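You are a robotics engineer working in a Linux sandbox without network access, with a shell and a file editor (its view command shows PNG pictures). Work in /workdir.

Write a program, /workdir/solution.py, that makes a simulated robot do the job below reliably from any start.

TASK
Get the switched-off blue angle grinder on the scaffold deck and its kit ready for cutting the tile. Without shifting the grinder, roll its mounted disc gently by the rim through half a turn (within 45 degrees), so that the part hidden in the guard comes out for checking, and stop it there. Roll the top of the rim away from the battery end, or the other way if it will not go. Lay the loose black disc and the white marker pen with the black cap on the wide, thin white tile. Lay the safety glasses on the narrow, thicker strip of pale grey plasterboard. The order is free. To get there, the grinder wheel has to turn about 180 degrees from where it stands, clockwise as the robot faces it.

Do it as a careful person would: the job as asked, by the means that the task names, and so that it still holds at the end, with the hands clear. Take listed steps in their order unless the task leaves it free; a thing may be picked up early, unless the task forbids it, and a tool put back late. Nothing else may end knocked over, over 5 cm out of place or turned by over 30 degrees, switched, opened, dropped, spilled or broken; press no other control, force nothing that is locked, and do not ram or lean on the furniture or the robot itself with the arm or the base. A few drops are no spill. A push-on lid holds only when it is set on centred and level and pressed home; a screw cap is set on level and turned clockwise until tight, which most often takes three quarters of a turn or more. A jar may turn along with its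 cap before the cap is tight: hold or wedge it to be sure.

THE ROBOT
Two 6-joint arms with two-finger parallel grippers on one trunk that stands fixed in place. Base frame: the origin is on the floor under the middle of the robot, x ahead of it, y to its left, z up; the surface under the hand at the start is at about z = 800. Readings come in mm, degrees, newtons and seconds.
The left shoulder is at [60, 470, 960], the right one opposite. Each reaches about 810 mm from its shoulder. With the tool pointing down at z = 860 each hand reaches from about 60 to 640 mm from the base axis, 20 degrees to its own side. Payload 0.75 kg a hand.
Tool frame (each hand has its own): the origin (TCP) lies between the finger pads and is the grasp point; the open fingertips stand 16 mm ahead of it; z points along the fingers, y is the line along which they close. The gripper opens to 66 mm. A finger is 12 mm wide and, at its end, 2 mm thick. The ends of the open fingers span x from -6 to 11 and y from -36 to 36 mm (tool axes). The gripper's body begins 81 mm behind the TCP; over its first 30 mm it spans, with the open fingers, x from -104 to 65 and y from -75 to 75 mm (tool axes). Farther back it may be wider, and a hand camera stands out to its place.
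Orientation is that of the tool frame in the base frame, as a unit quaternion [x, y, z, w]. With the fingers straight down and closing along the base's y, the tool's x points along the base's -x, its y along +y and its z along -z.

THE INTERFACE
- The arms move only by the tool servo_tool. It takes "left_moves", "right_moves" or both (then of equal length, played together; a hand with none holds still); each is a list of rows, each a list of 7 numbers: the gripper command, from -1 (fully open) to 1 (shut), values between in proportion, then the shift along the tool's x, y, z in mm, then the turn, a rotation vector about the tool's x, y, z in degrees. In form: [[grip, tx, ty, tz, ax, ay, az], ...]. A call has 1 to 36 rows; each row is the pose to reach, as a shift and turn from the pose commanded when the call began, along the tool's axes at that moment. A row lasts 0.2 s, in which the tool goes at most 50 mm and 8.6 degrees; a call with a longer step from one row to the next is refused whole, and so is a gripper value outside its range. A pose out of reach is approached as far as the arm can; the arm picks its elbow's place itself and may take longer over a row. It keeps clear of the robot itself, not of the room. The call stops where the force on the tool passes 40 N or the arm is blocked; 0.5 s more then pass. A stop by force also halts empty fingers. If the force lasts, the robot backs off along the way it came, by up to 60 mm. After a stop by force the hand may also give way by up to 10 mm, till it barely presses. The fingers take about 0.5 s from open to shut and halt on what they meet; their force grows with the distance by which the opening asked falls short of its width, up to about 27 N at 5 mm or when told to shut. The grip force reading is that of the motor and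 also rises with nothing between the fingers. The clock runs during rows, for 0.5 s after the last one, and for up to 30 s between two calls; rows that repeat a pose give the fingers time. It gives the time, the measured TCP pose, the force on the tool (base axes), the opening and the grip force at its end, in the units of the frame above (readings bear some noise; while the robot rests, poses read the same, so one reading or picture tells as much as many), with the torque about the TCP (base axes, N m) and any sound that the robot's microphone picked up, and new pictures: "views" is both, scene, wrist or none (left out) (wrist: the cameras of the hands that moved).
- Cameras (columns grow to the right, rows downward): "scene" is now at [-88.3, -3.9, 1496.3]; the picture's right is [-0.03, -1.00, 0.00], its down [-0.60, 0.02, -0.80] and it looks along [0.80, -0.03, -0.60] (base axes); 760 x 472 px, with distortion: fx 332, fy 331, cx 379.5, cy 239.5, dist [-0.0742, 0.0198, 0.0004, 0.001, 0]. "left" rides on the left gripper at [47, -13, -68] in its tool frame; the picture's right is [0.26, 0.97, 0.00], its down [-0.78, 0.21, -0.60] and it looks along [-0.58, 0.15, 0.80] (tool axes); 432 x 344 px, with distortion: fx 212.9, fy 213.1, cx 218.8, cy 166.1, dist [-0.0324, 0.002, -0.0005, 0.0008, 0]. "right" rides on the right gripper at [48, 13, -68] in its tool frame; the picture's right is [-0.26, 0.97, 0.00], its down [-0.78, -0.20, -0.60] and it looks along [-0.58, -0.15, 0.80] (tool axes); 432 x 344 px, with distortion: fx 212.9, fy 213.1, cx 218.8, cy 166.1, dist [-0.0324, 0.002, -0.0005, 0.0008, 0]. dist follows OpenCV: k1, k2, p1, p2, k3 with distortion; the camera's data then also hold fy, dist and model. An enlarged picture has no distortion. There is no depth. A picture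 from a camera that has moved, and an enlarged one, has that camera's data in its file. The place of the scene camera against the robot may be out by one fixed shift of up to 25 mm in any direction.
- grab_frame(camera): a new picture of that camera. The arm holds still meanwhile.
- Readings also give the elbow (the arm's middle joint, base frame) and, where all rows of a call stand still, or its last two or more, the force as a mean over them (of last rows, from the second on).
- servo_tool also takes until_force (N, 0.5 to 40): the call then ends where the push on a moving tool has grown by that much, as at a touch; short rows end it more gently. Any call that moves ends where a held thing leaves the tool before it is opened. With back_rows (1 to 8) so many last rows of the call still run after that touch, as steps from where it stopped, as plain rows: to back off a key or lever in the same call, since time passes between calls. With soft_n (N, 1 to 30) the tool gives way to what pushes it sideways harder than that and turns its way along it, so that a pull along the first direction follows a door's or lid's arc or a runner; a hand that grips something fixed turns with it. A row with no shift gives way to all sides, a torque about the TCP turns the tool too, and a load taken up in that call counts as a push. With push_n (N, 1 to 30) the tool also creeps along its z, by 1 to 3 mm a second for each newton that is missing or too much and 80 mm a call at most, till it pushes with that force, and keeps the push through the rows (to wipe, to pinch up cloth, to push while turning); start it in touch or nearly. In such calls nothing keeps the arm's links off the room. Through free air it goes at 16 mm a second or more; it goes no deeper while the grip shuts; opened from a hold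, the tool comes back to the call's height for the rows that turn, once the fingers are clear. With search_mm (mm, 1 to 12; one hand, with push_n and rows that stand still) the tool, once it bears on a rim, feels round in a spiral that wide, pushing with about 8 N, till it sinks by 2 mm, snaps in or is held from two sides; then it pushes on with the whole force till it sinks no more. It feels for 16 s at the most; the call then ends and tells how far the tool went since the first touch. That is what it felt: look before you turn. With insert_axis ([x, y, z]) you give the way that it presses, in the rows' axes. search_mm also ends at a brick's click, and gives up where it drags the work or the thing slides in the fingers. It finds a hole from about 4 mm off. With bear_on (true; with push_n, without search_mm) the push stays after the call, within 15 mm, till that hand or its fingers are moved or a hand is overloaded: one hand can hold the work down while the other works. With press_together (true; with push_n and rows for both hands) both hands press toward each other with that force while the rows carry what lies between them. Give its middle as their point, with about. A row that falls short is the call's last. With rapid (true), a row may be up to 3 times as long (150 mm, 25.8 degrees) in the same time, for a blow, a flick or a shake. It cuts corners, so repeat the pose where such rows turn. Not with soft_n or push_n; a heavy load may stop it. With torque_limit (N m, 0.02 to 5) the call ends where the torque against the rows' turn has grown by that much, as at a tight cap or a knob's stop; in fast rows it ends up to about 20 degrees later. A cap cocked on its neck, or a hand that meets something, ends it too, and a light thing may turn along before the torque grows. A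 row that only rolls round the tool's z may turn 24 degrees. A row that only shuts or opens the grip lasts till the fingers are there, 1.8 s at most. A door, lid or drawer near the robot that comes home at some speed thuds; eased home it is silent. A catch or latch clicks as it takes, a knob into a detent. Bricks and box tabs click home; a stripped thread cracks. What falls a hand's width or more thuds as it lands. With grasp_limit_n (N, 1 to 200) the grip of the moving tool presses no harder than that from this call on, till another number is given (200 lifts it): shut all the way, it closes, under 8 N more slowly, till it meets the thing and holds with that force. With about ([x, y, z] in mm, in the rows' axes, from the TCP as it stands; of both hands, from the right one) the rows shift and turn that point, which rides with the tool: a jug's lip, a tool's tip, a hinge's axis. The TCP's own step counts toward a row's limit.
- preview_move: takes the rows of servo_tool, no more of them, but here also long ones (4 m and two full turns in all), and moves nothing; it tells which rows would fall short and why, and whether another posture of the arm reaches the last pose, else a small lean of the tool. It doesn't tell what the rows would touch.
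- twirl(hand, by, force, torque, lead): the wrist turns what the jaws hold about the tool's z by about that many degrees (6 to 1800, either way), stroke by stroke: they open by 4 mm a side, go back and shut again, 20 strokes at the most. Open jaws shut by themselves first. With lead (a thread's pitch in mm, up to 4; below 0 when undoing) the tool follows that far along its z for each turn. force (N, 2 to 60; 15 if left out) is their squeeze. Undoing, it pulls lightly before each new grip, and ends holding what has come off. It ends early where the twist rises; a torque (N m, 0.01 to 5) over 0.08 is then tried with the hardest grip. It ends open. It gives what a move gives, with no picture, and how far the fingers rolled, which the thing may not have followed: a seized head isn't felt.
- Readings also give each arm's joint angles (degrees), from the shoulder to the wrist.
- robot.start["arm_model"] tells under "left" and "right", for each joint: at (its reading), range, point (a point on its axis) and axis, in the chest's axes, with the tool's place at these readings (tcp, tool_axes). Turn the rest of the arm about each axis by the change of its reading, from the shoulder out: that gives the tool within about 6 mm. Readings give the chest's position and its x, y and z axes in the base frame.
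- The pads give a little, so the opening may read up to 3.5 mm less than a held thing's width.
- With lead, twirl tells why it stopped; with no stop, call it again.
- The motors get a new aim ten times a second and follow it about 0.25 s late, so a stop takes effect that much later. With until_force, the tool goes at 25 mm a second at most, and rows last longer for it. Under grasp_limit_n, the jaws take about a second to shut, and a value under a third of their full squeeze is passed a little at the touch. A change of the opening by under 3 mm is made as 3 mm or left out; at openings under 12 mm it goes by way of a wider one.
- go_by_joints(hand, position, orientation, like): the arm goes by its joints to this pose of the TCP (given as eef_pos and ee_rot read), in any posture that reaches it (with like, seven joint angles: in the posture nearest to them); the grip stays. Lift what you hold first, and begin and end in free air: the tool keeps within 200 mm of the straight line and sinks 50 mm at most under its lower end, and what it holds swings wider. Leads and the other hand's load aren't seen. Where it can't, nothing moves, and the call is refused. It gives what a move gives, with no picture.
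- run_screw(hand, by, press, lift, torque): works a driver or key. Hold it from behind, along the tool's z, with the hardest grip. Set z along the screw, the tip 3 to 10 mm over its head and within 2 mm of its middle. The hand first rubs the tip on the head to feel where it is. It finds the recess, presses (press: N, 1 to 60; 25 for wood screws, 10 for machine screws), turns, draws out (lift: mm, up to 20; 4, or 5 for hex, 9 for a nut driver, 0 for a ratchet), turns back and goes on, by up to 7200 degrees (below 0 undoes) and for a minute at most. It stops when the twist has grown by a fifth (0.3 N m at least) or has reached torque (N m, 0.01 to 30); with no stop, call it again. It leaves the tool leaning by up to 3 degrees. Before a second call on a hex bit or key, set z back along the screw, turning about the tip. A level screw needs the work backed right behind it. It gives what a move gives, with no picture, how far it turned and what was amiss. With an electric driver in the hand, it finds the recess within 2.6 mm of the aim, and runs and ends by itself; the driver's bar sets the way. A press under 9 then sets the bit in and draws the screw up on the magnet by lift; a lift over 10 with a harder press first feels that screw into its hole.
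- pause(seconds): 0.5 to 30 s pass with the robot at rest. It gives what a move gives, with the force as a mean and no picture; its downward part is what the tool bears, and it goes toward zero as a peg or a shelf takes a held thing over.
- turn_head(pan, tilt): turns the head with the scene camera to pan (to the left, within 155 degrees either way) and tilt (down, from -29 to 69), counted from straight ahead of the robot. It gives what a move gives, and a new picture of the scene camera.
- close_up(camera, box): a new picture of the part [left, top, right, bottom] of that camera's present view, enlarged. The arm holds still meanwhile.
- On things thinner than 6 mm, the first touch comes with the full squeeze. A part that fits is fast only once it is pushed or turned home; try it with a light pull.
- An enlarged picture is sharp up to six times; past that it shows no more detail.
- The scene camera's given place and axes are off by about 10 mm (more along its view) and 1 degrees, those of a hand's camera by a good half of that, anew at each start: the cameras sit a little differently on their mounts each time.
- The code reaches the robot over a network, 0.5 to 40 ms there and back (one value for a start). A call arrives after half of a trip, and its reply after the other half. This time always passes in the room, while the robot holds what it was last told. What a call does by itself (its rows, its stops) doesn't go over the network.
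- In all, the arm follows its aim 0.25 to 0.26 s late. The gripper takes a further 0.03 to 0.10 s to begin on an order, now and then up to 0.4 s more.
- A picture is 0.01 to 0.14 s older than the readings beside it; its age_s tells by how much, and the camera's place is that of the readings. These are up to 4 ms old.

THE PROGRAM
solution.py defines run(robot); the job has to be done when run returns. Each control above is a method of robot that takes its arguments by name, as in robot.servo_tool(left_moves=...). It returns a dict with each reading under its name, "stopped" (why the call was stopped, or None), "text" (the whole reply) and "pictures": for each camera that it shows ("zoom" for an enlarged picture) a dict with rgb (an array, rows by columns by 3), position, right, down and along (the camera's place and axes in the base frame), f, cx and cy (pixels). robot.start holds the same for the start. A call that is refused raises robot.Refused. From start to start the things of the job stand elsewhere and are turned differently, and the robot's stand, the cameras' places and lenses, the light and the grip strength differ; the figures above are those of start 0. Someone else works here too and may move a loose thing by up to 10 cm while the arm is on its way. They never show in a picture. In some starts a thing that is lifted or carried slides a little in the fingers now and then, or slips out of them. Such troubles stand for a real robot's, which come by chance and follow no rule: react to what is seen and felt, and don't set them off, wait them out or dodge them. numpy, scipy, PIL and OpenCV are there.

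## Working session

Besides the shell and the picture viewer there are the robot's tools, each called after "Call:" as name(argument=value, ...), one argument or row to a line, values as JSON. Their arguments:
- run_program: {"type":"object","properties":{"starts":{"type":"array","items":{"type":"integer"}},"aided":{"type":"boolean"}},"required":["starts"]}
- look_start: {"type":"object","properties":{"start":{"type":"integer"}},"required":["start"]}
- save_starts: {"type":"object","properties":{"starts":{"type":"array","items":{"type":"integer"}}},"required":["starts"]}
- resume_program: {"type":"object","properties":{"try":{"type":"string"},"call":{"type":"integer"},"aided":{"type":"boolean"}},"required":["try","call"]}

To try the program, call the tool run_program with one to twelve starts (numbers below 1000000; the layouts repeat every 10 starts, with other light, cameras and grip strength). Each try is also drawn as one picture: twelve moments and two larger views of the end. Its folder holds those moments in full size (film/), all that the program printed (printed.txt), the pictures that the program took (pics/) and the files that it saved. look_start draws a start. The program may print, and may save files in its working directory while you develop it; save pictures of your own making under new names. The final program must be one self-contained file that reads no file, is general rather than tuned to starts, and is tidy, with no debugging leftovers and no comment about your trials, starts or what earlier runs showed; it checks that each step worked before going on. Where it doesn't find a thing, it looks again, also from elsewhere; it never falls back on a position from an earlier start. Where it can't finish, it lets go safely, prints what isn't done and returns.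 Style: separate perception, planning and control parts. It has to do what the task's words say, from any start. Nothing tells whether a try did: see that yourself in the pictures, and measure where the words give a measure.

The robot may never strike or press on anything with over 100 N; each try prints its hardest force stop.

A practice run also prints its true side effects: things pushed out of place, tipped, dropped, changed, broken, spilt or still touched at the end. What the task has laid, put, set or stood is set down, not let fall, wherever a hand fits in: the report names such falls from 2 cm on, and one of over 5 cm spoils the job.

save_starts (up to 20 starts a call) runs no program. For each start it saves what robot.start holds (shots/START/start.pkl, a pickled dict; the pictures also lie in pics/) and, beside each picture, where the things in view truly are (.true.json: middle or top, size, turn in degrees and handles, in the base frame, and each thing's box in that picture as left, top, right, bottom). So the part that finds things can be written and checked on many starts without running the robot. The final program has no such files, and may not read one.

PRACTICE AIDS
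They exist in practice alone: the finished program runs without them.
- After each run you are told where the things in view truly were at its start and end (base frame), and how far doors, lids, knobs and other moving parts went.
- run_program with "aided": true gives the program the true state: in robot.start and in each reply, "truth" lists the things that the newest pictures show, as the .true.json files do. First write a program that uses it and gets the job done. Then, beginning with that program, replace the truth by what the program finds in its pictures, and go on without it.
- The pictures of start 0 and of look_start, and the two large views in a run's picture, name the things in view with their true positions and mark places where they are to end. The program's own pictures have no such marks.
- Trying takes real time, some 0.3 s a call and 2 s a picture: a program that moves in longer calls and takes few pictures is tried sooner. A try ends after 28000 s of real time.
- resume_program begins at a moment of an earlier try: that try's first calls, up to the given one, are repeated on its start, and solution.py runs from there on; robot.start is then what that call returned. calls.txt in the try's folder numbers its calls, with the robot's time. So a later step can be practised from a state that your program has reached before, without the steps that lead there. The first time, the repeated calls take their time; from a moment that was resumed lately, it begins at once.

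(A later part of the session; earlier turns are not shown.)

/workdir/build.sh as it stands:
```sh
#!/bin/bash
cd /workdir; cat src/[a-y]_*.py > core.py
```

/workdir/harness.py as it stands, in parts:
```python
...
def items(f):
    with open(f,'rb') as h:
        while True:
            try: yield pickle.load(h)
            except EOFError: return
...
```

Call:
run_program(
  starts=[24,25,26,27,34,35,36,37],
  aided=true,
)

```text
start 24: the program crashed; ended at 13 s after 9 calls; force stops 0; side effects: none; picture: runs/018_start24/film.png
truly, at the start (base frame, mm): grinder wheel middle [435.0, -248.0, 851.0], turned to -0.0 degrees (shut 0.0, open 360.0); grinding disc middle [522.0, -377.0, 803.0], turned 30.0 degrees; wall tile middle [384.0, 0.0, 803.0], turned -2.0 degrees; marker pen middle [636.0, -109.0, 809.0], turned -162.0 degrees; safety glasses middle [371.0, 262.0, 813.0], turned 99.0 degrees; plasterboard strip middle [623.0, 78.0, 810.0], turned -122.0 degrees; angle grinder switch middle [344.0, -348.0, 877.0], turned to -0.0 degrees (shut 0.0, open 60.0); angle grinder middle [346.0, -367.0, 836.0], turned 67.0 degrees; battery pack middle [286.0, -473.0, 845.0], turned 67.0 degrees; steel square middle [610.0, -14.0, 802.0], turned -22.0 degrees; pack A catch middle [266.0, -522.0, 844.0], turned to -0.0 degrees (shut 0.0, open 28.0); tape measure middle [655.0, -404.0, 818.0], turned -40.0 degrees
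truly, at the end (base frame, mm): grinder wheel middle [435.0, -248.0, 851.0], turned to -0.0 degrees (shut 0.0, open 360.0); grinding disc middle [522.0, -377.0, 803.0], turned 30.0 degrees; wall tile middle [384.0, 0.0, 803.0], turned -2.0 degrees; marker pen middle [636.0, -109.0, 809.0], turned -162.0 degrees; safety glasses middle [371.0, 262.0, 813.0], turned 99.0 degrees; plasterboard strip middle [623.0, 78.0, 810.0], turned -122.0 degrees; pack A catch middle [266.0, -522.0, 844.0], turned to -0.0 degrees (shut 0.0, open 28.0); battery pack middle [286.0, -473.0, 845.0], turned 67.0 degrees; screwdriver direction switch middle [618.0, 481.0, 855.0], turned to -0.0 degrees (shut 0.0, open 60.0); cordless screwdriver chuck middle [546.0, 528.0, 824.0], turned to -0.0 degrees (shut 0.0, open 360.0); angle grinder switch middle [344.0, -348.0, 877.0], turned to -0.0 degrees (shut 0.0, open 60.0); cordless screwdriver run button middle [625.0, 507.0, 824.0], slid to -0.0 (shut 0.0, open 4.0); cordless screwdriver middle [644.0, 493.0, 824.0], turned 144.0 degrees; angle grinder middle [346.0, -367.0, 836.0], turned 67.0 degrees; steel square middle [610.0, -14.0, 802.0], turned -22.0 degrees; hammer middle [665.0, 610.0, 815.0], turned 138.0 degrees
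truly, parts that move: grinder wheel turns from 0 (shut) to 360 (open) degrees: -0 at the start, -0 to -0 on the way, -0 at the end; angle grinder switch turns from 0 (shut) to 60 (open) degrees: -0 at the start, -0 to -0 on the way, -0 at the end; pack A catch turns from 0 (shut) to 28 (open) degrees: -0 at the start, -0 to -0 on the way, -0 at the end; cordless screwdriver chuck turns from 0 (shut) to 360 (open) degrees: -0 at the start, -0 to -0 on the way, -0 at the end; screwdriver direction switch turns from 0 (shut) to 60 (open) degrees: -0 at the start, -0 to -0 on the way, -0 at the end; cordless screwdriver run button slides from 0 (shut) to 4 (open) mm: -0 at the start, -0 to -0 on the way, -0 at the end
Traceback (most recent call last):
  File "solution.py", line 5, in run
    core.run(Rec(robot))
    ~~~~~~~~^^^^^^^^^^^^
  File "/workdir/core.py", line 1741, in run
    job.work()
    ~~~~~~~~^^
  File "/workdir/core.py", line 1717, in work
    if not self.persist(self.calibrate):
           ~~~~~~~~~~~~^^^^^^^^^^^^^^^^
  File "/workdir/core.py", line 1703, in persist
    return any(self.attempt(step) for _ in range(3))
  File "/workdir/core.py", line 1703, in <genexpr>
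    return any(self.attempt(step) for _ in range(3))
               ~~~~~~~~~~~~^^^^^^
  File "/workdir/core.py", line 1694, in attempt
    step(*arguments)
    ~~~~^^^^^^^^^^^^
  File "/workdir/core.py", line 1533, in calibrate
    calibration.learn_fingers(hand.name, list(self.tour(hand, references)))
                                         ~~~~^^^^^^^^^^^^^^^^^^^^^^^^^^^^^
  File "/workdir/core.py", line 1522, in tour
    yield hand.look(references)
          ~~~~~~~~~^^^^^^^^^^^^
  File "/workdir/core.py", line 1376, in look
    return self.rig.calibration.learn(View(picture, self.name), self.angles, self.width, references)
           ~~~~~~~~~~~~~~~~~~~~~~~~~~^^^^^^^^^^^^^^^^^^^^^^^^^^^^^^^^^^^^^^^^^^^^^^^^^^^^^^^^^^^^^^^
  File "/workdir/core.py", line 566, in learn
    numbers = self._match(seen, seen.on_plane(pixels, HOLE_Z)[:, :2], references)
  File "/workdir/core.py", line 619, in _match
    merit = 0.3 * merit + [likeness(view, warp, references) for warp in warps]
                           ~~~~~~~~^^^^^^^^^^^^^^^^^^^^^^^^
TypeError: likeness() takes 2 positional arguments but 3 were given

start 25: the program crashed; ended at 14 s after 9 calls; force stops 0; side effects: none; picture: runs/018_start25/film.png
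truly, at the start (base frame, mm): grinder wheel middle [485.0, -148.0, 851.0], turned to -0.0 degrees (shut 0.0, open 360.0); grinding disc middle [572.0, -277.0, 803.0], turned 30.0 degrees; wall tile middle [412.0, 116.0, 803.0], turned -85.0 degrees; marker pen middle [647.0, -111.0, 809.0], turned 37.0 degrees; safety glasses middle [417.0, 320.0, 813.0], turned 124.0 degrees; plasterboard strip middle [673.0, 178.0, 810.0], turned -122.0 degrees; angle grinder switch middle [394.0, -248.0, 877.0], turned to -0.0 degrees (shut 0.0, open 60.0); angle grinder middle [396.0, -267.0, 836.0], turned 67.0 degrees; battery pack middle [336.0, -373.0, 845.0], turned 67.0 degrees; pack A catch middle [316.0, -422.0, 844.0], turned to -0.0 degrees (shut 0.0, open 28.0); steel square middle [660.0, 86.0, 802.0], turned -22.0 degrees
truly, at the end (base frame, mm): grinder wheel middle [485.0, -148.0, 851.0], turned to -0.0 degrees (shut 0.0, open 360.0); grinding disc middle [572.0, -277.0, 803.0], turned 30.0 degrees; wall tile middle [412.0, 116.0, 803.0], turned -85.0 degrees; marker pen middle [647.0, -111.0, 809.0], turned 37.0 degrees; safety glasses middle [417.0, 320.0, 813.0], turned 124.0 degrees; plasterboard strip middle [673.0, 178.0, 810.0], turned -122.0 degrees; pack A catch middle [316.0, -422.0, 844.0], turned to -0.0 degrees (shut 0.0, open 28.0); battery pack middle [336.0, -373.0, 845.0], turned 67.0 degrees; steel square middle [660.0, 86.0, 802.0], turned -22.0 degrees; angle grinder switch middle [394.0, -248.0, 877.0], turned to -0.0 degrees (shut 0.0, open 60.0); screwdriver direction switch middle [668.0, 581.0, 855.0], turned to -0.0 degrees (shut 0.0, open 60.0); cordless screwdriver chuck middle [596.0, 628.0, 824.0], turned to -0.0 degrees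 (shut 0.0, open 360.0); cordless screwdriver middle [694.0, 593.0, 824.0], turned 144.0 degrees; angle grinder middle [396.0, -267.0, 836.0], turned 67.0 degrees
truly, parts that move: grinder wheel turns from 0 (shut) to 360 (open) degrees: -0 at the start, -0 to -0 on the way, -0 at the end; angle grinder switch turns from 0 (shut) to 60 (open) degrees: -0 at the start, -0 to -0 on the way, -0 at the end; pack A catch turns from 0 (shut) to 28 (open) degrees: -0 at the start, -0 to -0 on the way, -0 at the end; cordless screwdriver chuck turns from 0 (shut) to 360 (open) degrees: -0 at the start, -0 to -0 on the way, -0 at the end; screwdriver direction switch turns from 0 (shut) to 60 (open) degrees: -0 at the start, -0 to -0 on the way, -0 at the end
Traceback (most recent call last):
  File "solution.py", line 5, in run
    core.run(Rec(robot))
    ~~~~~~~~^^^^^^^^^^^^
  File "/workdir/core.py", line 1741, in run
    job.work()
    ~~~~~~~~^^
  File "/workdir/core.py", line 1717, in work
    if not self.persist(self.calibrate):
           ~~~~~~~~~~~~^^^^^^^^^^^^^^^^
  File "/workdir/core.py", line 1703, in persist
    return any(self.attempt(step) for _ in range(3))
  File "/workdir/core.py", line 1703, in <genexpr>
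    return any(self.attempt(step) for _ in range(3))
               ~~~~~~~~~~~~^^^^^^
  File "/workdir/core.py", line 1694, in attempt
    step(*arguments)
    ~~~~^^^^^^^^^^^^
  File "/workdir/core.py", line 1533, in calibrate
    calibration.learn_fingers(hand.name, list(self.tour(hand, references)))
                                         ~~~~^^^^^^^^^^^^^^^^^^^^^^^^^^^^^
  File "/workdir/core.py", line 1522, in tour
    yield hand.look(references)
          ~~~~~~~~~^^^^^^^^^^^^
  File "/workdir/core.py", line 1376, in look
    return self.rig.calibration.learn(View(picture, self.name), self.angles, self.width, references)
           ~~~~~~~~~~~~~~~~~~~~~~~~~~^^^^^^^^^^^^^^^^^^^^^^^^^^^^^^^^^^^^^^^^^^^^^^^^^^^^^^^^^^^^^^^
  File "/workdir/core.py", line 566, in learn
    numbers = self._match(seen, seen.on_plane(pixels, HOLE_Z)[:, :2], references)
  File "/workdir/core.py", line 619, in _match
    merit = 0.3 * merit + [likeness(view, warp, references) for warp in warps]
                           ~~~~~~~~^^^^^^^^^^^^^^^^^^^^^^^^
TypeError: likeness() takes 2 positional arguments but 3 were given

start 26: the program crashed; ended at 14 s after 9 calls; force stops 0; side effects: none; picture: runs/018_start26/film.png
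truly, at the start (base frame, mm): grinder wheel middle [435.0, -98.0, 851.0], turned to -0.0 degrees (shut 0.0, open 360.0); grinding disc middle [522.0, -227.0, 803.0], turned 30.0 degrees; wall tile middle [354.0, 133.0, 803.0], turned -95.0 degrees; marker pen middle [574.0, 23.0, 809.0], turned 43.0 degrees; safety glasses middle [362.0, 343.0, 813.0], turned -54.0 degrees; plasterboard strip middle [623.0, 228.0, 810.0], turned -122.0 degrees; angle grinder switch middle [344.0, -198.0, 877.0], turned to -0.0 degrees (shut 0.0, open 60.0); angle grinder middle [346.0, -217.0, 836.0], turned 67.0 degrees; battery pack middle [286.0, -323.0, 845.0], turned 67.0 degrees; pack A catch middle [266.0, -372.0, 844.0], turned to -0.0 degrees (shut 0.0, open 28.0); tape measure middle [655.0, -254.0, 818.0], turned -40.0 degrees; steel square middle [610.0, 136.0, 802.0], turned -22.0 degrees
truly, at the end (base frame, mm): grinder wheel middle [435.0, -98.0, 851.0], turned to -0.0 degrees (shut 0.0, open 360.0); grinding disc middle [522.0, -227.0, 803.0], turned 30.0 degrees; wall tile middle [354.0, 133.0, 803.0], turned -95.0 degrees; marker pen middle [574.0, 23.0, 809.0], turned 43.0 degrees; safety glasses middle [362.0, 343.0, 813.0], turned -54.0 degrees; plasterboard strip middle [623.0, 228.0, 810.0], turned -122.0 degrees; steel square middle [610.0, 136.0, 802.0], turned -22.0 degrees; pack A catch middle [266.0, -372.0, 844.0], turned to -0.0 degrees (shut 0.0, open 28.0); battery pack middle [286.0, -323.0, 845.0], turned 67.0 degrees; screwdriver direction switch middle [618.0, 631.0, 855.0], turned to -0.0 degrees (shut 0.0, open 60.0); cordless screwdriver chuck middle [546.0, 678.0, 824.0], turned to -0.0 degrees (shut 0.0, open 360.0); angle grinder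 switch middle [344.0, -198.0, 877.0], turned to -0.0 degrees (shut 0.0, open 60.0); cordless screwdriver middle [644.0, 643.0, 824.0], turned 144.0 degrees; carpenter pencil middle [630.0, -500.0, 803.0], turned 0.0 degrees; angle grinder middle [346.0, -217.0, 836.0], turned 67.0 degrees
truly, parts that move: grinder wheel turns from 0 (shut) to 360 (open) degrees: -0 at the start, -0 to -0 on the way, -0 at the end; angle grinder switch turns from 0 (shut) to 60 (open) degrees: -0 at the start, -0 to -0 on the way, -0 at the end; pack A catch turns from 0 (shut) to 28 (open) degrees: -0 at the start, -0 to -0 on the way, -0 at the end; cordless screwdriver chuck turns from 0 (shut) to 360 (open) degrees: -0 at the start, -0 to -0 on the way, -0 at the end; screwdriver direction switch turns from 0 (shut) to 60 (open) degrees: -0 at the start, -0 to -0 on the way, -0 at the end
Traceback (most recent call last):
  File "solution.py", line 5, in run
    core.run(Rec(robot))
    ~~~~~~~~^^^^^^^^^^^^
  File "/workdir/core.py", line 1741, in run
    job.work()
    ~~~~~~~~^^
  File "/workdir/core.py", line 1717, in work
    if not self.persist(self.calibrate):
           ~~~~~~~~~~~~^^^^^^^^^^^^^^^^
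  File "/workdir/core.py", line 1703, in persist
    return any(self.attempt(step) for _ in range(3))
  File "/workdir/core.py", line 1703, in <genexpr>
    return any(self.attempt(step) for _ in range(3))
               ~~~~~~~~~~~~^^^^^^
  File "/workdir/core.py", line 1694, in attempt
    step(*arguments)
    ~~~~^^^^^^^^^^^^
  File "/workdir/core.py", line 1533, in calibrate
    calibration.learn_fingers(hand.name, list(self.tour(hand, references)))
                                         ~~~~^^^^^^^^^^^^^^^^^^^^^^^^^^^^^
  File "/workdir/core.py", line 1522, in tour
    yield hand.look(references)
          ~~~~~~~~~^^^^^^^^^^^^
  File "/workdir/core.py", line 1376, in look
    return self.rig.calibration.learn(View(picture, self.name), self.angles, self.width, references)
           ~~~~~~~~~~~~~~~~~~~~~~~~~~^^^^^^^^^^^^^^^^^^^^^^^^^^^^^^^^^^^^^^^^^^^^^^^^^^^^^^^^^^^^^^^
  File "/workdir/core.py", line 566, in learn
    numbers = self._match(seen, seen.on_plane(pixels, HOLE_Z)[:, :2], references)
  File "/workdir/core.py", line 619, in _match
    merit = 0.3 * merit + [likeness(view, warp, references) for warp in warps]
                           ~~~~~~~~^^^^^^^^^^^^^^^^^^^^^^^^
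TypeError: likeness() takes 2 positional arguments but 3 were given

start 27: the program crashed; ended at 14 s after 9 calls; force stops 0; side effects: none; picture: runs/018_start27/film.png
truly, at the start (base frame, mm): grinder wheel middle [435.0, -198.0, 851.0], turned to -0.0 degrees (shut 0.0, open 360.0); grinding disc middle [522.0, -327.0, 803.0], turned 30.0 degrees; wall tile middle [359.0, 5.0, 803.0], turned 11.0 degrees; marker pen middle [595.0, -166.0, 809.0], turned 14.0 degrees; safety glasses middle [333.0, 276.0, 813.0], turned 122.0 degrees; plasterboard strip middle [623.0, 128.0, 810.0], turned -122.0 degrees; angle grinder switch middle [344.0, -298.0, 877.0], turned to -0.0 degrees (shut 0.0, open 60.0); angle grinder middle [346.0, -317.0, 836.0], turned 67.0 degrees; steel square middle [610.0, 36.0, 802.0], turned -22.0 degrees; battery pack middle [286.0, -423.0, 845.0], turned 67.0 degrees; pack A catch middle [266.0, -472.0, 844.0], turned to -0.0 degrees (shut 0.0, open 28.0)
truly, at the end (base frame, mm): grinder wheel middle [435.0, -198.0, 851.0], turned to -0.0 degrees (shut 0.0, open 360.0); grinding disc middle [522.0, -327.0, 803.0], turned 30.0 degrees; wall tile middle [359.0, 5.0, 803.0], turned 11.0 degrees; marker pen middle [595.0, -166.0, 809.0], turned 14.0 degrees; safety glasses middle [333.0, 276.0, 813.0], turned 122.0 degrees; plasterboard strip middle [623.0, 128.0, 810.0], turned -122.0 degrees; pack A catch middle [266.0, -472.0, 844.0], turned to -0.0 degrees (shut 0.0, open 28.0); battery pack middle [286.0, -423.0, 845.0], turned 67.0 degrees; screwdriver direction switch middle [618.0, 531.0, 855.0], turned to -0.0 degrees (shut 0.0, open 60.0); cordless screwdriver chuck middle [546.0, 578.0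, 824.0], turned to -0.0 degrees (shut 0.0, open 360.0); angle grinder switch middle [344.0, -298.0, 877.0], turned to -0.0 degrees (shut 0.0, open 60.0); cordless screwdriver run button middle [625.0, 557.0, 824.0], slid to -0.0 (shut 0.0, open 4.0); cordless screwdriver middle [644.0, 543.0, 824.0], turned 144.0 degrees; steel square middle [610.0, 36.0, 802.0], turned -22.0 degrees; angle grinder middle [346.0, -317.0, 836.0], turned 67.0 degrees; carpenter pencil middle [630.0, -600.0, 803.0], turned 0.0 degrees
truly, parts that move: grinder wheel turns from 0 (shut) to 360 (open) degrees: -0 at the start, -0 to -0 on the way, -0 at the end; angle grinder switch turns from 0 (shut) to 60 (open) degrees: -0 at the start, -0 to -0 on the way, -0 at the end; pack A catch turns from 0 (shut) to 28 (open) degrees: -0 at the start, -0 to -0 on the way, -0 at the end; cordless screwdriver chuck turns from 0 (shut) to 360 (open) degrees: -0 at the start, -0 to -0 on the way, -0 at the end; screwdriver direction switch turns from 0 (shut) to 60 (open) degrees: -0 at the start, -0 to -0 on the way, -0 at the end; cordless screwdriver run button slides from 0 (shut) to 4 (open) mm: -0 at the start, -0 to -0 on the way, -0 at the end
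Traceback (most recent call last):
  File "solution.py", line 5, in run
    core.run(Rec(robot))
    ~~~~~~~~^^^^^^^^^^^^
  File "/workdir/core.py", line 1741, in run
    job.work()
    ~~~~~~~~^^
  File "/workdir/core.py", line 1717, in work
    if not self.persist(self.calibrate):
           ~~~~~~~~~~~~^^^^^^^^^^^^^^^^
  File "/workdir/core.py", line 1703, in persist
    return any(self.attempt(step) for _ in range(3))
  File "/workdir/core.py", line 1703, in <genexpr>
    return any(self.attempt(step) for _ in range(3))
               ~~~~~~~~~~~~^^^^^^
  File "/workdir/core.py", line 1694, in attempt
    step(*arguments)
    ~~~~^^^^^^^^^^^^
  File "/workdir/core.py", line 1533, in calibrate
    calibration.learn_fingers(hand.name, list(self.tour(hand, references)))
                                         ~~~~^^^^^^^^^^^^^^^^^^^^^^^^^^^^^
  File "/workdir/core.py", line 1522, in tour
    yield hand.look(references)
          ~~~~~~~~~^^^^^^^^^^^^
  File "/workdir/core.py", line 1376, in look
    return self.rig.calibration.learn(View(picture, self.name), self.angles, self.width, references)
           ~~~~~~~~~~~~~~~~~~~~~~~~~~^^^^^^^^^^^^^^^^^^^^^^^^^^^^^^^^^^^^^^^^^^^^^^^^^^^^^^^^^^^^^^^
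  File "/workdir/core.py", line 566, in learn
    numbers = self._match(seen, seen.on_plane(pixels, HOLE_Z)[:, :2], references)
  File "/workdir/core.py", line 619, in _match
    merit = 0.3 * merit + [likeness(view, warp, references) for warp in warps]
                           ~~~~~~~~^^^^^^^^^^^^^^^^^^^^^^^^
TypeError: likeness() takes 2 positional arguments but 3 were given

start 34: the program crashed; ended at 14 s after 9 calls; force stops 0; side effects: none; picture: runs/018_start34/film.png
truly, at the start (base frame, mm): grinder wheel middle [435.0, -248.0, 851.0], turned to -0.0 degrees (shut 0.0, open 360.0); grinding disc middle [522.0, -377.0, 803.0], turned 30.0 degrees; wall tile middle [384.0, 0.0, 803.0], turned -2.0 degrees; marker pen middle [636.0, -109.0, 809.0], turned -162.0 degrees; safety glasses middle [371.0, 262.0, 813.0], turned 99.0 degrees; plasterboard strip middle [623.0, 78.0, 810.0], turned -122.0 degrees; angle grinder switch middle [344.0, -348.0, 877.0], turned to -0.0 degrees (shut 0.0, open 60.0); angle grinder middle [346.0, -367.0, 836.0], turned 67.0 degrees; steel square middle [610.0, -14.0, 802.0], turned -22.0 degrees; battery pack middle [286.0, -473.0, 845.0], turned 67.0 degrees; pack A catch middle [266.0, -522.0, 844.0], turned to -0.0 degrees (shut 0.0, open 28.0)
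truly, at the end (base frame, mm): grinder wheel middle [435.0, -248.0, 851.0], turned to -0.0 degrees (shut 0.0, open 360.0); grinding disc middle [522.0, -377.0, 803.0], turned 30.0 degrees; wall tile middle [384.0, 0.0, 803.0], turned -2.0 degrees; marker pen middle [636.0, -109.0, 809.0], turned -162.0 degrees; safety glasses middle [371.0, 262.0, 813.0], turned 99.0 degrees; plasterboard strip middle [623.0, 78.0, 810.0], turned -122.0 degrees; pack A catch middle [266.0, -522.0, 844.0], turned to -0.0 degrees (shut 0.0, open 28.0); battery pack middle [286.0, -473.0, 845.0], turned 67.0 degrees; screwdriver direction switch middle [618.0, 481.0, 855.0], turned to -0.0 degrees (shut 0.0, open 60.0); cordless screwdriver chuck middle [546.0, 528.0, 824.0], turned to -0.0 degrees (shut 0.0, open 360.0); angle grinder switch middle [344.0, -348.0, 877.0], turned to -0.0 degrees (shut 0.0, open 60.0); cordless screwdriver run button middle [625.0, 507.0, 824.0], slid to -0.0 (shut 0.0, open 4.0); cordless screwdriver middle [644.0, 493.0, 824.0], turned 144.0 degrees; angle grinder middle [346.0, -367.0, 836.0], turned 67.0 degrees; steel square middle [610.0, -14.0, 802.0], turned -22.0 degrees; hammer middle [665.0, 610.0, 815.0], turned 138.0 degrees
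truly, parts that move: grinder wheel turns from 0 (shut) to 360 (open) degrees: -0 at the start, -0 to -0 on the way, -0 at the end; angle grinder switch turns from 0 (shut) to 60 (open) degrees: -0 at the start, -0 to -0 on the way, -0 at the end; pack A catch turns from 0 (shut) to 28 (open) degrees: -0 at the start, -0 to -0 on the way, -0 at the end; cordless screwdriver chuck turns from 0 (shut) to 360 (open) degrees: -0 at the start, -0 to -0 on the way, -0 at the end; screwdriver direction switch turns from 0 (shut) to 60 (open) degrees: -0 at the start, -0 to -0 on the way, -0 at the end; cordless screwdriver run button slides from 0 (shut) to 4 (open) mm: -0 at the start, -0 to -0 on the way, -0 at the end
Traceback (most recent call last):
  File "solution.py", line 5, in run
    core.run(Rec(robot))
    ~~~~~~~~^^^^^^^^^^^^
  File "/workdir/core.py", line 1741, in run
    job.work()
    ~~~~~~~~^^
  File "/workdir/core.py", line 1717, in work
    if not self.persist(self.calibrate):
           ~~~~~~~~~~~~^^^^^^^^^^^^^^^^
  File "/workdir/core.py", line 1703, in persist
    return any(self.attempt(step) for _ in range(3))
  File "/workdir/core.py", line 1703, in <genexpr>
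    return any(self.attempt(step) for _ in range(3))
               ~~~~~~~~~~~~^^^^^^
  File "/workdir/core.py", line 1694, in attempt
    step(*arguments)
    ~~~~^^^^^^^^^^^^
  File "/workdir/core.py", line 1533, in calibrate
    calibration.learn_fingers(hand.name, list(self.tour(hand, references)))
                                         ~~~~^^^^^^^^^^^^^^^^^^^^^^^^^^^^^
  File "/workdir/core.py", line 1522, in tour
    yield hand.look(references)
          ~~~~~~~~~^^^^^^^^^^^^
  File "/workdir/core.py", line 1376, in look
    return self.rig.calibration.learn(View(picture, self.name), self.angles, self.width, references)
           ~~~~~~~~~~~~~~~~~~~~~~~~~~^^^^^^^^^^^^^^^^^^^^^^^^^^^^^^^^^^^^^^^^^^^^^^^^^^^^^^^^^^^^^^^
  File "/workdir/core.py", line 566, in learn
    numbers = self._match(seen, seen.on_plane(pixels, HOLE_Z)[:, :2], references)
  File "/workdir/core.py", line 619, in _match
    merit = 0.3 * merit + [likeness(view, warp, references) for warp in warps]
                           ~~~~~~~~^^^^^^^^^^^^^^^^^^^^^^^^
TypeError: likeness() takes 2 positional arguments but 3 were given

start 35: the program crashed; ended at 12 s after 8 calls; force stops 0; side effects: none; picture: runs/018_start35/film.png
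truly, at the start (base frame, mm): grinder wheel middle [485.0, -148.0, 851.0], turned to -0.0 degrees (shut 0.0, open 360.0); grinding disc middle [572.0, -277.0, 803.0], turned 30.0 degrees; wall tile middle [412.0, 116.0, 803.0], turned -85.0 degrees; marker pen middle [647.0, -111.0, 809.0], turned 37.0 degrees; safety glasses middle [417.0, 320.0, 813.0], turned 124.0 degrees; plasterboard strip middle [673.0, 178.0, 810.0], turned -122.0 degrees; pack A catch middle [316.0, -422.0, 844.0], turned to -0.0 degrees (shut 0.0, open 28.0); steel square middle [660.0, 86.0, 802.0], turned -22.0 degrees; battery pack middle [336.0, -373.0, 845.0], turned 67.0 degrees; carpenter pencil middle [680.0, -550.0, 803.0], turned 0.0 degrees; angle grinder middle [396.0, -267.0, 836.0], turned 67.0 degrees; angle grinder switch middle [394.0, -248.0, 877.0], turned to -0.0 degrees (shut 0.0, open 60.0); vice screw middle [692.0, -920.0, 853.0], turned to -0.0 degrees (shut 0.0, open 360.0)
truly, at the end (base frame, mm): grinder wheel middle [485.0, -148.0, 851.0], turned to -0.0 degrees (shut 0.0, open 360.0); grinding disc middle [572.0, -277.0, 803.0], turned 30.0 degrees; wall tile middle [412.0, 116.0, 803.0], turned -85.0 degrees; marker pen middle [647.0, -111.0, 809.0], turned 37.0 degrees; safety glasses middle [417.0, 320.0, 813.0], turned 124.0 degrees; plasterboard strip middle [673.0, 178.0, 810.0], turned -122.0 degrees; pack A catch middle [316.0, -422.0, 844.0], turned to -0.0 degrees (shut 0.0, open 28.0); battery pack middle [336.0, -373.0, 845.0], turned 67.0 degrees; steel square middle [660.0, 86.0, 802.0], turned -22.0 degrees; angle grinder switch middle [394.0, -248.0, 877.0], turned to -0.0 degrees (shut 0.0, open 60.0); screwdriver direction switch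 middle [668.0, 581.0, 855.0], turned to -0.0 degrees (shut 0.0, open 60.0); cordless screwdriver chuck middle [596.0, 628.0, 824.0], turned to -0.0 degrees (shut 0.0, open 360.0); cordless screwdriver middle [694.0, 593.0, 824.0], turned 144.0 degrees; angle grinder middle [396.0, -267.0, 836.0], turned 67.0 degrees
truly, parts that move: grinder wheel turns from 0 (shut) to 360 (open) degrees: -0 at the start, -0 to -0 on the way, -0 at the end; pack A catch turns from 0 (shut) to 28 (open) degrees: -0 at the start, -0 to -0 on the way, -0 at the end; angle grinder switch turns from 0 (shut) to 60 (open) degrees: -0 at the start, -0 to -0 on the way, -0 at the end; vice screw turns from 0 (shut) to 360 (open) degrees: -0 at the start, -0 to -0 on the way, -0 at the end; cordless screwdriver chuck turns from 0 (shut) to 360 (open) degrees: -0 at the start, -0 to -0 on the way, -0 at the end; screwdriver direction switch turns from 0 (shut) to 60 (open) degrees: -0 at the start, -0 to -0 on the way, -0 at the end
Traceback (most recent call last):
  File "solution.py", line 5, in run
    core.run(Rec(robot))
    ~~~~~~~~^^^^^^^^^^^^
  File "/workdir/core.py", line 1741, in run
    job.work()
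    ~~~~~~~~^^
  File "/workdir/core.py", line 1717, in work
    if not self.persist(self.calibrate):
           ~~~~~~~~~~~~^^^^^^^^^^^^^^^^
  File "/workdir/core.py", line 1703, in persist
    return any(self.attempt(step) for _ in range(3))
  File "/workdir/core.py", line 1703, in <genexpr>
    return any(self.attempt(step) for _ in range(3))
               ~~~~~~~~~~~~^^^^^^
  File "/workdir/core.py", line 1694, in attempt
    step(*arguments)
    ~~~~^^^^^^^^^^^^
  File "/workdir/core.py", line 1533, in calibrate
    calibration.learn_fingers(hand.name, list(self.tour(hand, references)))
                                         ~~~~^^^^^^^^^^^^^^^^^^^^^^^^^^^^^
  File "/workdir/core.py", line 1522, in tour
    yield hand.look(references)
          ~~~~~~~~~^^^^^^^^^^^^
  File "/workdir/core.py", line 1376, in look
    return self.rig.calibration.learn(View(picture, self.name), self.angles, self.width, references)
           ~~~~~~~~~~~~~~~~~~~~~~~~~~^^^^^^^^^^^^^^^^^^^^^^^^^^^^^^^^^^^^^^^^^^^^^^^^^^^^^^^^^^^^^^^
  File "/workdir/core.py", line 566, in learn
    numbers = self._match(seen, seen.on_plane(pixels, HOLE_Z)[:, :2], references)
  File "/workdir/core.py", line 619, in _match
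    merit = 0.3 * merit + [likeness(view, warp, references) for warp in warps]
                           ~~~~~~~~^^^^^^^^^^^^^^^^^^^^^^^^
TypeError: likeness() takes 2 positional arguments but 3 were given

start 36: the program crashed; ended at 15 s after 9 calls; force stops 0; side effects: none; picture: runs/018_start36/film.png
truly, at the start (base frame, mm): grinder wheel middle [435.0, -98.0, 851.0], turned to -0.0 degrees (shut 0.0, open 360.0); grinding disc middle [522.0, -227.0, 803.0], turned 30.0 degrees; wall tile middle [354.0, 133.0, 803.0], turned -95.0 degrees; marker pen middle [574.0, 23.0, 809.0], turned 43.0 degrees; safety glasses middle [362.0, 343.0, 813.0], turned -54.0 degrees; plasterboard strip middle [623.0, 228.0, 810.0], turned -122.0 degrees; angle grinder switch middle [344.0, -198.0, 877.0], turned to -0.0 degrees (shut 0.0, open 60.0); angle grinder middle [346.0, -217.0, 836.0], turned 67.0 degrees; battery pack middle [286.0, -323.0, 845.0], turned 67.0 degrees; pack A catch middle [266.0, -372.0, 844.0], turned to -0.0 degrees (shut 0.0, open 28.0); steel square middle [610.0, 136.0, 802.0], turned -22.0 degrees
truly, at the end (base frame, mm): grinder wheel middle [435.0, -98.0, 851.0], turned to -0.0 degrees (shut 0.0, open 360.0); grinding disc middle [522.0, -227.0, 803.0], turned 30.0 degrees; wall tile middle [354.0, 133.0, 803.0], turned -95.0 degrees; marker pen middle [574.0, 23.0, 809.0], turned 43.0 degrees; safety glasses middle [362.0, 343.0, 813.0], turned -54.0 degrees; plasterboard strip middle [623.0, 228.0, 810.0], turned -122.0 degrees; steel square middle [610.0, 136.0, 802.0], turned -22.0 degrees; pack A catch middle [266.0, -372.0, 844.0], turned to -0.0 degrees (shut 0.0, open 28.0); battery pack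 middle [286.0, -323.0, 845.0], turned 67.0 degrees; screwdriver direction switch middle [618.0, 631.0, 855.0], turned to -0.0 degrees (shut 0.0, open 60.0); cordless screwdriver chuck middle [546.0, 678.0, 824.0], turned to -0.0 degrees (shut 0.0, open 360.0); cordless screwdriver middle [644.0, 643.0, 824.0], turned 144.0 degrees; angle grinder switch middle [344.0, -198.0, 877.0], turned to -0.0 degrees (shut 0.0, open 60.0); carpenter pencil middle [630.0, -500.0, 803.0], turned 0.0 degrees; angle grinder middle [346.0, -217.0, 836.0], turned 67.0 degrees
truly, parts that move: grinder wheel turns from 0 (shut) to 360 (open) degrees: -0 at the start, -0 to -0 on the way, -0 at the end; angle grinder switch turns from 0 (shut) to 60 (open) degrees: -0 at the start, -0 to -0 on the way, -0 at the end; pack A catch turns from 0 (shut) to 28 (open) degrees: -0 at the start, -0 to -0 on the way, -0 at the end; cordless screwdriver chuck turns from 0 (shut) to 360 (open) degrees: -0 at the start, -0 to -0 on the way, -0 at the end; screwdriver direction switch turns from 0 (shut) to 60 (open) degrees: -0 at the start, -0 to -0 on the way, -0 at the end
Traceback (most recent call last):
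  File "solution.py", line 5, in run
    core.run(Rec(robot))
    ~~~~~~~~^^^^^^^^^^^^
  File "/workdir/core.py", line 1741, in run
    job.work()
    ~~~~~~~~^^
  File "/workdir/core.py", line 1717, in work
    if not self.persist(self.calibrate):
           ~~~~~~~~~~~~^^^^^^^^^^^^^^^^
  File "/workdir/core.py", line 1703, in persist
    return any(self.attempt(step) for _ in range(3))
  File "/workdir/core.py", line 1703, in <genexpr>
    return any(self.attempt(step) for _ in range(3))
               ~~~~~~~~~~~~^^^^^^
  File "/workdir/core.py", line 1694, in attempt
    step(*arguments)
    ~~~~^^^^^^^^^^^^
  File "/workdir/core.py", line 1533, in calibrate
    calibration.learn_fingers(hand.name, list(self.tour(hand, references)))
                                         ~~~~^^^^^^^^^^^^^^^^^^^^^^^^^^^^^
  File "/workdir/core.py", line 1522, in tour
    yield hand.look(references)
          ~~~~~~~~~^^^^^^^^^^^^
  File "/workdir/core.py", line 1376, in look
    return self.rig.calibration.learn(View(picture, self.name), self.angles, self.width, references)
           ~~~~~~~~~~~~~~~~~~~~~~~~~~^^^^^^^^^^^^^^^^^^^^^^^^^^^^^^^^^^^^^^^^^^^^^^^^^^^^^^^^^^^^^^^
  File "/workdir/core.py", line 566, in learn
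    numbers = self._match(seen, seen.on_plane(pixels, HOLE_Z)[:, :2], references)
  File "/workdir/core.py", line 619, in _match
    merit = 0.3 * merit + [likeness(view, warp, references) for warp in warps]
                           ~~~~~~~~^^^^^^^^^^^^^^^^^^^^^^^^
TypeError: likeness() takes 2 positional arguments but 3 were given

start 37: the program crashed; ended at 14 s after 9 calls; force stops 0; side effects: none; picture: runs/018_start37/film.png
truly, at the start (base frame, mm): grinder wheel middle [435.0, -198.0, 851.0], turned to -0.0 degrees (shut 0.0, open 360.0); grinding disc middle [522.0, -327.0, 803.0], turned 30.0 degrees; wall tile middle [359.0, 5.0, 803.0], turned 11.0 degrees; marker pen middle [595.0, -166.0, 809.0], turned 14.0 degrees; safety glasses middle [333.0, 276.0, 813.0], turned 122.0 degrees; plasterboard strip middle [623.0, 128.0, 810.0], turned -122.0 degrees; angle grinder switch middle [344.0, -298.0, 877.0], turned to -0.0 degrees (shut 0.0, open 60.0); angle grinder middle [346.0, -317.0, 836.0], turned 67.0 degrees; battery pack middle [286.0, -423.0, 845.0], turned 67.0 degrees; steel square middle [610.0, 36.0, 802.0], turned -22.0 degrees; pack A catch middle [266.0, -472.0, 844.0], turned to -0.0 degrees (shut 0.0, open 28.0)
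truly, at the end (base frame, mm): grinder wheel middle [435.0, -198.0, 851.0], turned to -0.0 degrees (shut 0.0, open 360.0); grinding disc middle [522.0, -327.0, 803.0], turned 30.0 degrees; wall tile middle [359.0, 5.0, 803.0], turned 11.0 degrees; marker pen middle [595.0, -166.0, 809.0], turned 14.0 degrees; safety glasses middle [333.0, 276.0, 813.0], turned 122.0 degrees; plasterboard strip middle [623.0, 128.0, 810.0], turned -122.0 degrees; pack A catch middle [266.0, -472.0, 844.0], turned to -0.0 degrees (shut 0.0, open 28.0); battery pack middle [286.0, -423.0, 845.0], turned 67.0 degrees; screwdriver direction switch middle [618.0, 531.0, 855.0], turned to -0.0 degrees (shut 0.0, open 60.0); cordless screwdriver chuck middle [546.0, 578.0, 824.0], turned to -0.0 degrees (shut 0.0, open 360.0); angle grinder switch middle [344.0, -298.0, 877.0], turned to -0.0 degrees (shut 0.0, open 60.0); cordless screwdriver middle [644.0, 543.0, 824.0], turned 144.0 degrees; steel square middle [610.0, 36.0, 802.0], turned -22.0 degrees; angle grinder middle [346.0, -317.0, 836.0], turned 67.0 degrees; carpenter pencil middle [630.0, -600.0, 803.0], turned 0.0 degrees; hammer middle [665.0, 660.0, 815.0], turned 138.0 degrees
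truly, parts that move: grinder wheel turns from 0 (shut) to 360 (open) degrees: -0 at the start, -0 to -0 on the way, -0 at the end; angle grinder switch turns from 0 (shut) to 60 (open) degrees: -0 at the start, -0 to -0 on the way, -0 at the end; pack A catch turns from 0 (shut) to 28 (open) degrees: -0 at the start, -0 to -0 on the way, -0 at the end; cordless screwdriver chuck turns from 0 (shut) to 360 (open) degrees: -0 at the start, -0 to -0 on the way, -0 at the end; screwdriver direction switch turns from 0 (shut) to 60 (open) degrees: -0 at the start, -0 to -0 on the way, -0 at the end
Traceback (most recent call last):
  File "solution.py", line 5, in run
    core.run(Rec(robot))
    ~~~~~~~~^^^^^^^^^^^^
  File "/workdir/core.py", line 1741, in run
    job.work()
    ~~~~~~~~^^
  File "/workdir/core.py", line 1717, in work
    if not self.persist(self.calibrate):
           ~~~~~~~~~~~~^^^^^^^^^^^^^^^^
  File "/workdir/core.py", line 1703, in persist
    return any(self.attempt(step) for _ in range(3))
  File "/workdir/core.py", line 1703, in <genexpr>
    return any(self.attempt(step) for _ in range(3))
               ~~~~~~~~~~~~^^^^^^
  File "/workdir/core.py", line 1694, in attempt
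    step(*arguments)
    ~~~~^^^^^^^^^^^^
  File "/workdir/core.py", line 1533, in calibrate
    calibration.learn_fingers(hand.name, list(self.tour(hand, references)))
                                         ~~~~^^^^^^^^^^^^^^^^^^^^^^^^^^^^^
  File "/workdir/core.py", line 1522, in tour
    yield hand.look(references)
          ~~~~~~~~~^^^^^^^^^^^^
  File "/workdir/core.py", line 1376, in look
    return self.rig.calibration.learn(View(picture, self.name), self.angles, self.width, references)
           ~~~~~~~~~~~~~~~~~~~~~~~~~~^^^^^^^^^^^^^^^^^^^^^^^^^^^^^^^^^^^^^^^^^^^^^^^^^^^^^^^^^^^^^^^
  File "/workdir/core.py", line 566, in learn
    numbers = self._match(seen, seen.on_plane(pixels, HOLE_Z)[:, :2], references)
  File "/workdir/core.py", line 619, in _match
    merit = 0.3 * merit + [likeness(view, warp, references) for warp in warps]
                           ~~~~~~~~^^^^^^^^^^^^^^^^^^^^^^^^
TypeError: likeness() takes 2 positional arguments but 3 were given
```

```bash
cd /workdir; sed -i 's/likeness/sameness/g' src/g_plan.py; cat > lint.py <<'E'
import ast,sys,collections,builtins,re
src=open('core.py').read(); t=ast.parse(src); n=collections.Counter()
for x in t.body:
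    if isinstance(x,(ast.FunctionDef,ast.ClassDef)): n[x.name]+=1
    elif isinstance(x,ast.Assign):
        for y in x.targets:
            for z in ast.walk(y):
                if isinstance(z,ast.Name): n[z.id]+=1
for k,v in n.items():
    if v>1: print('DUPLICATE',k)
bound={a.arg for x in ast.walk(t) if isinstance(x,ast.arguments) for a in x.args+x.kwonlyargs+[y for y in (x.vararg,x.kwarg) if y]}
bound|={x.id for x in ast.walk(t) if isinstance(x,ast.Name) and isinstance(x.ctx,ast.Store)}|{x.name for x in ast.walk(t) if isinstance(x,(ast.FunctionDef,ast.ClassDef,ast.ExceptHandler))}
imp={(a.asname or a.name).split('.')[0] for x in ast.walk(t) if isinstance(x,(ast.Import,ast.ImportFrom)) for a in x.names}
used={x.id for x in ast.walk(t) if isinstance(x,ast.Name) and isinstance(x.ctx,ast.Load)}
attrs={x.attr for x in ast.walk(t) if isinstance(x,ast.Attribute) and isinstance(x.ctx,ast.Load)}
for k in used-bound-imp-set(dir(builtins)): print('UNDEFINED',k)
for k in (set(n)|imp)-used-{'run'}: print('UNUSED',k)
for x in ast.walk(t):
    if isinstance(x,ast.ClassDef):
        for f in x.body:
            if isinstance(f,ast.FunctionDef) and not f.name.startswith('__') and f.name not in attrs: print('UNUSED method',x.name,f.name)
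    if isinstance(x,ast.FunctionDef):
        st={y.id for y in ast.walk(x) if isinstance(y,ast.Name) and isinstance(y.ctx,ast.Store)}|{a.arg for a in x.args.args}
        ld={y.id for y in ast.walk(x) if isinstance(y,ast.Name) and isinstance(y.ctx,ast.Load)}
        for k in st-ld-{'_','self'}: print('unused local',x.name,k)
        for k in st&set(n): print('shadows',x.name,k)
for i,l in enumerate(src.split('\n'),1):
    if len(l)>120: print('LONG',i,len(l))
E
echo 'python3 lint.py' >> build.sh; ./build.sh
```

```text
LONG 768 121
LONG 867 121
LONG 1107 125
LONG 1684 121
```

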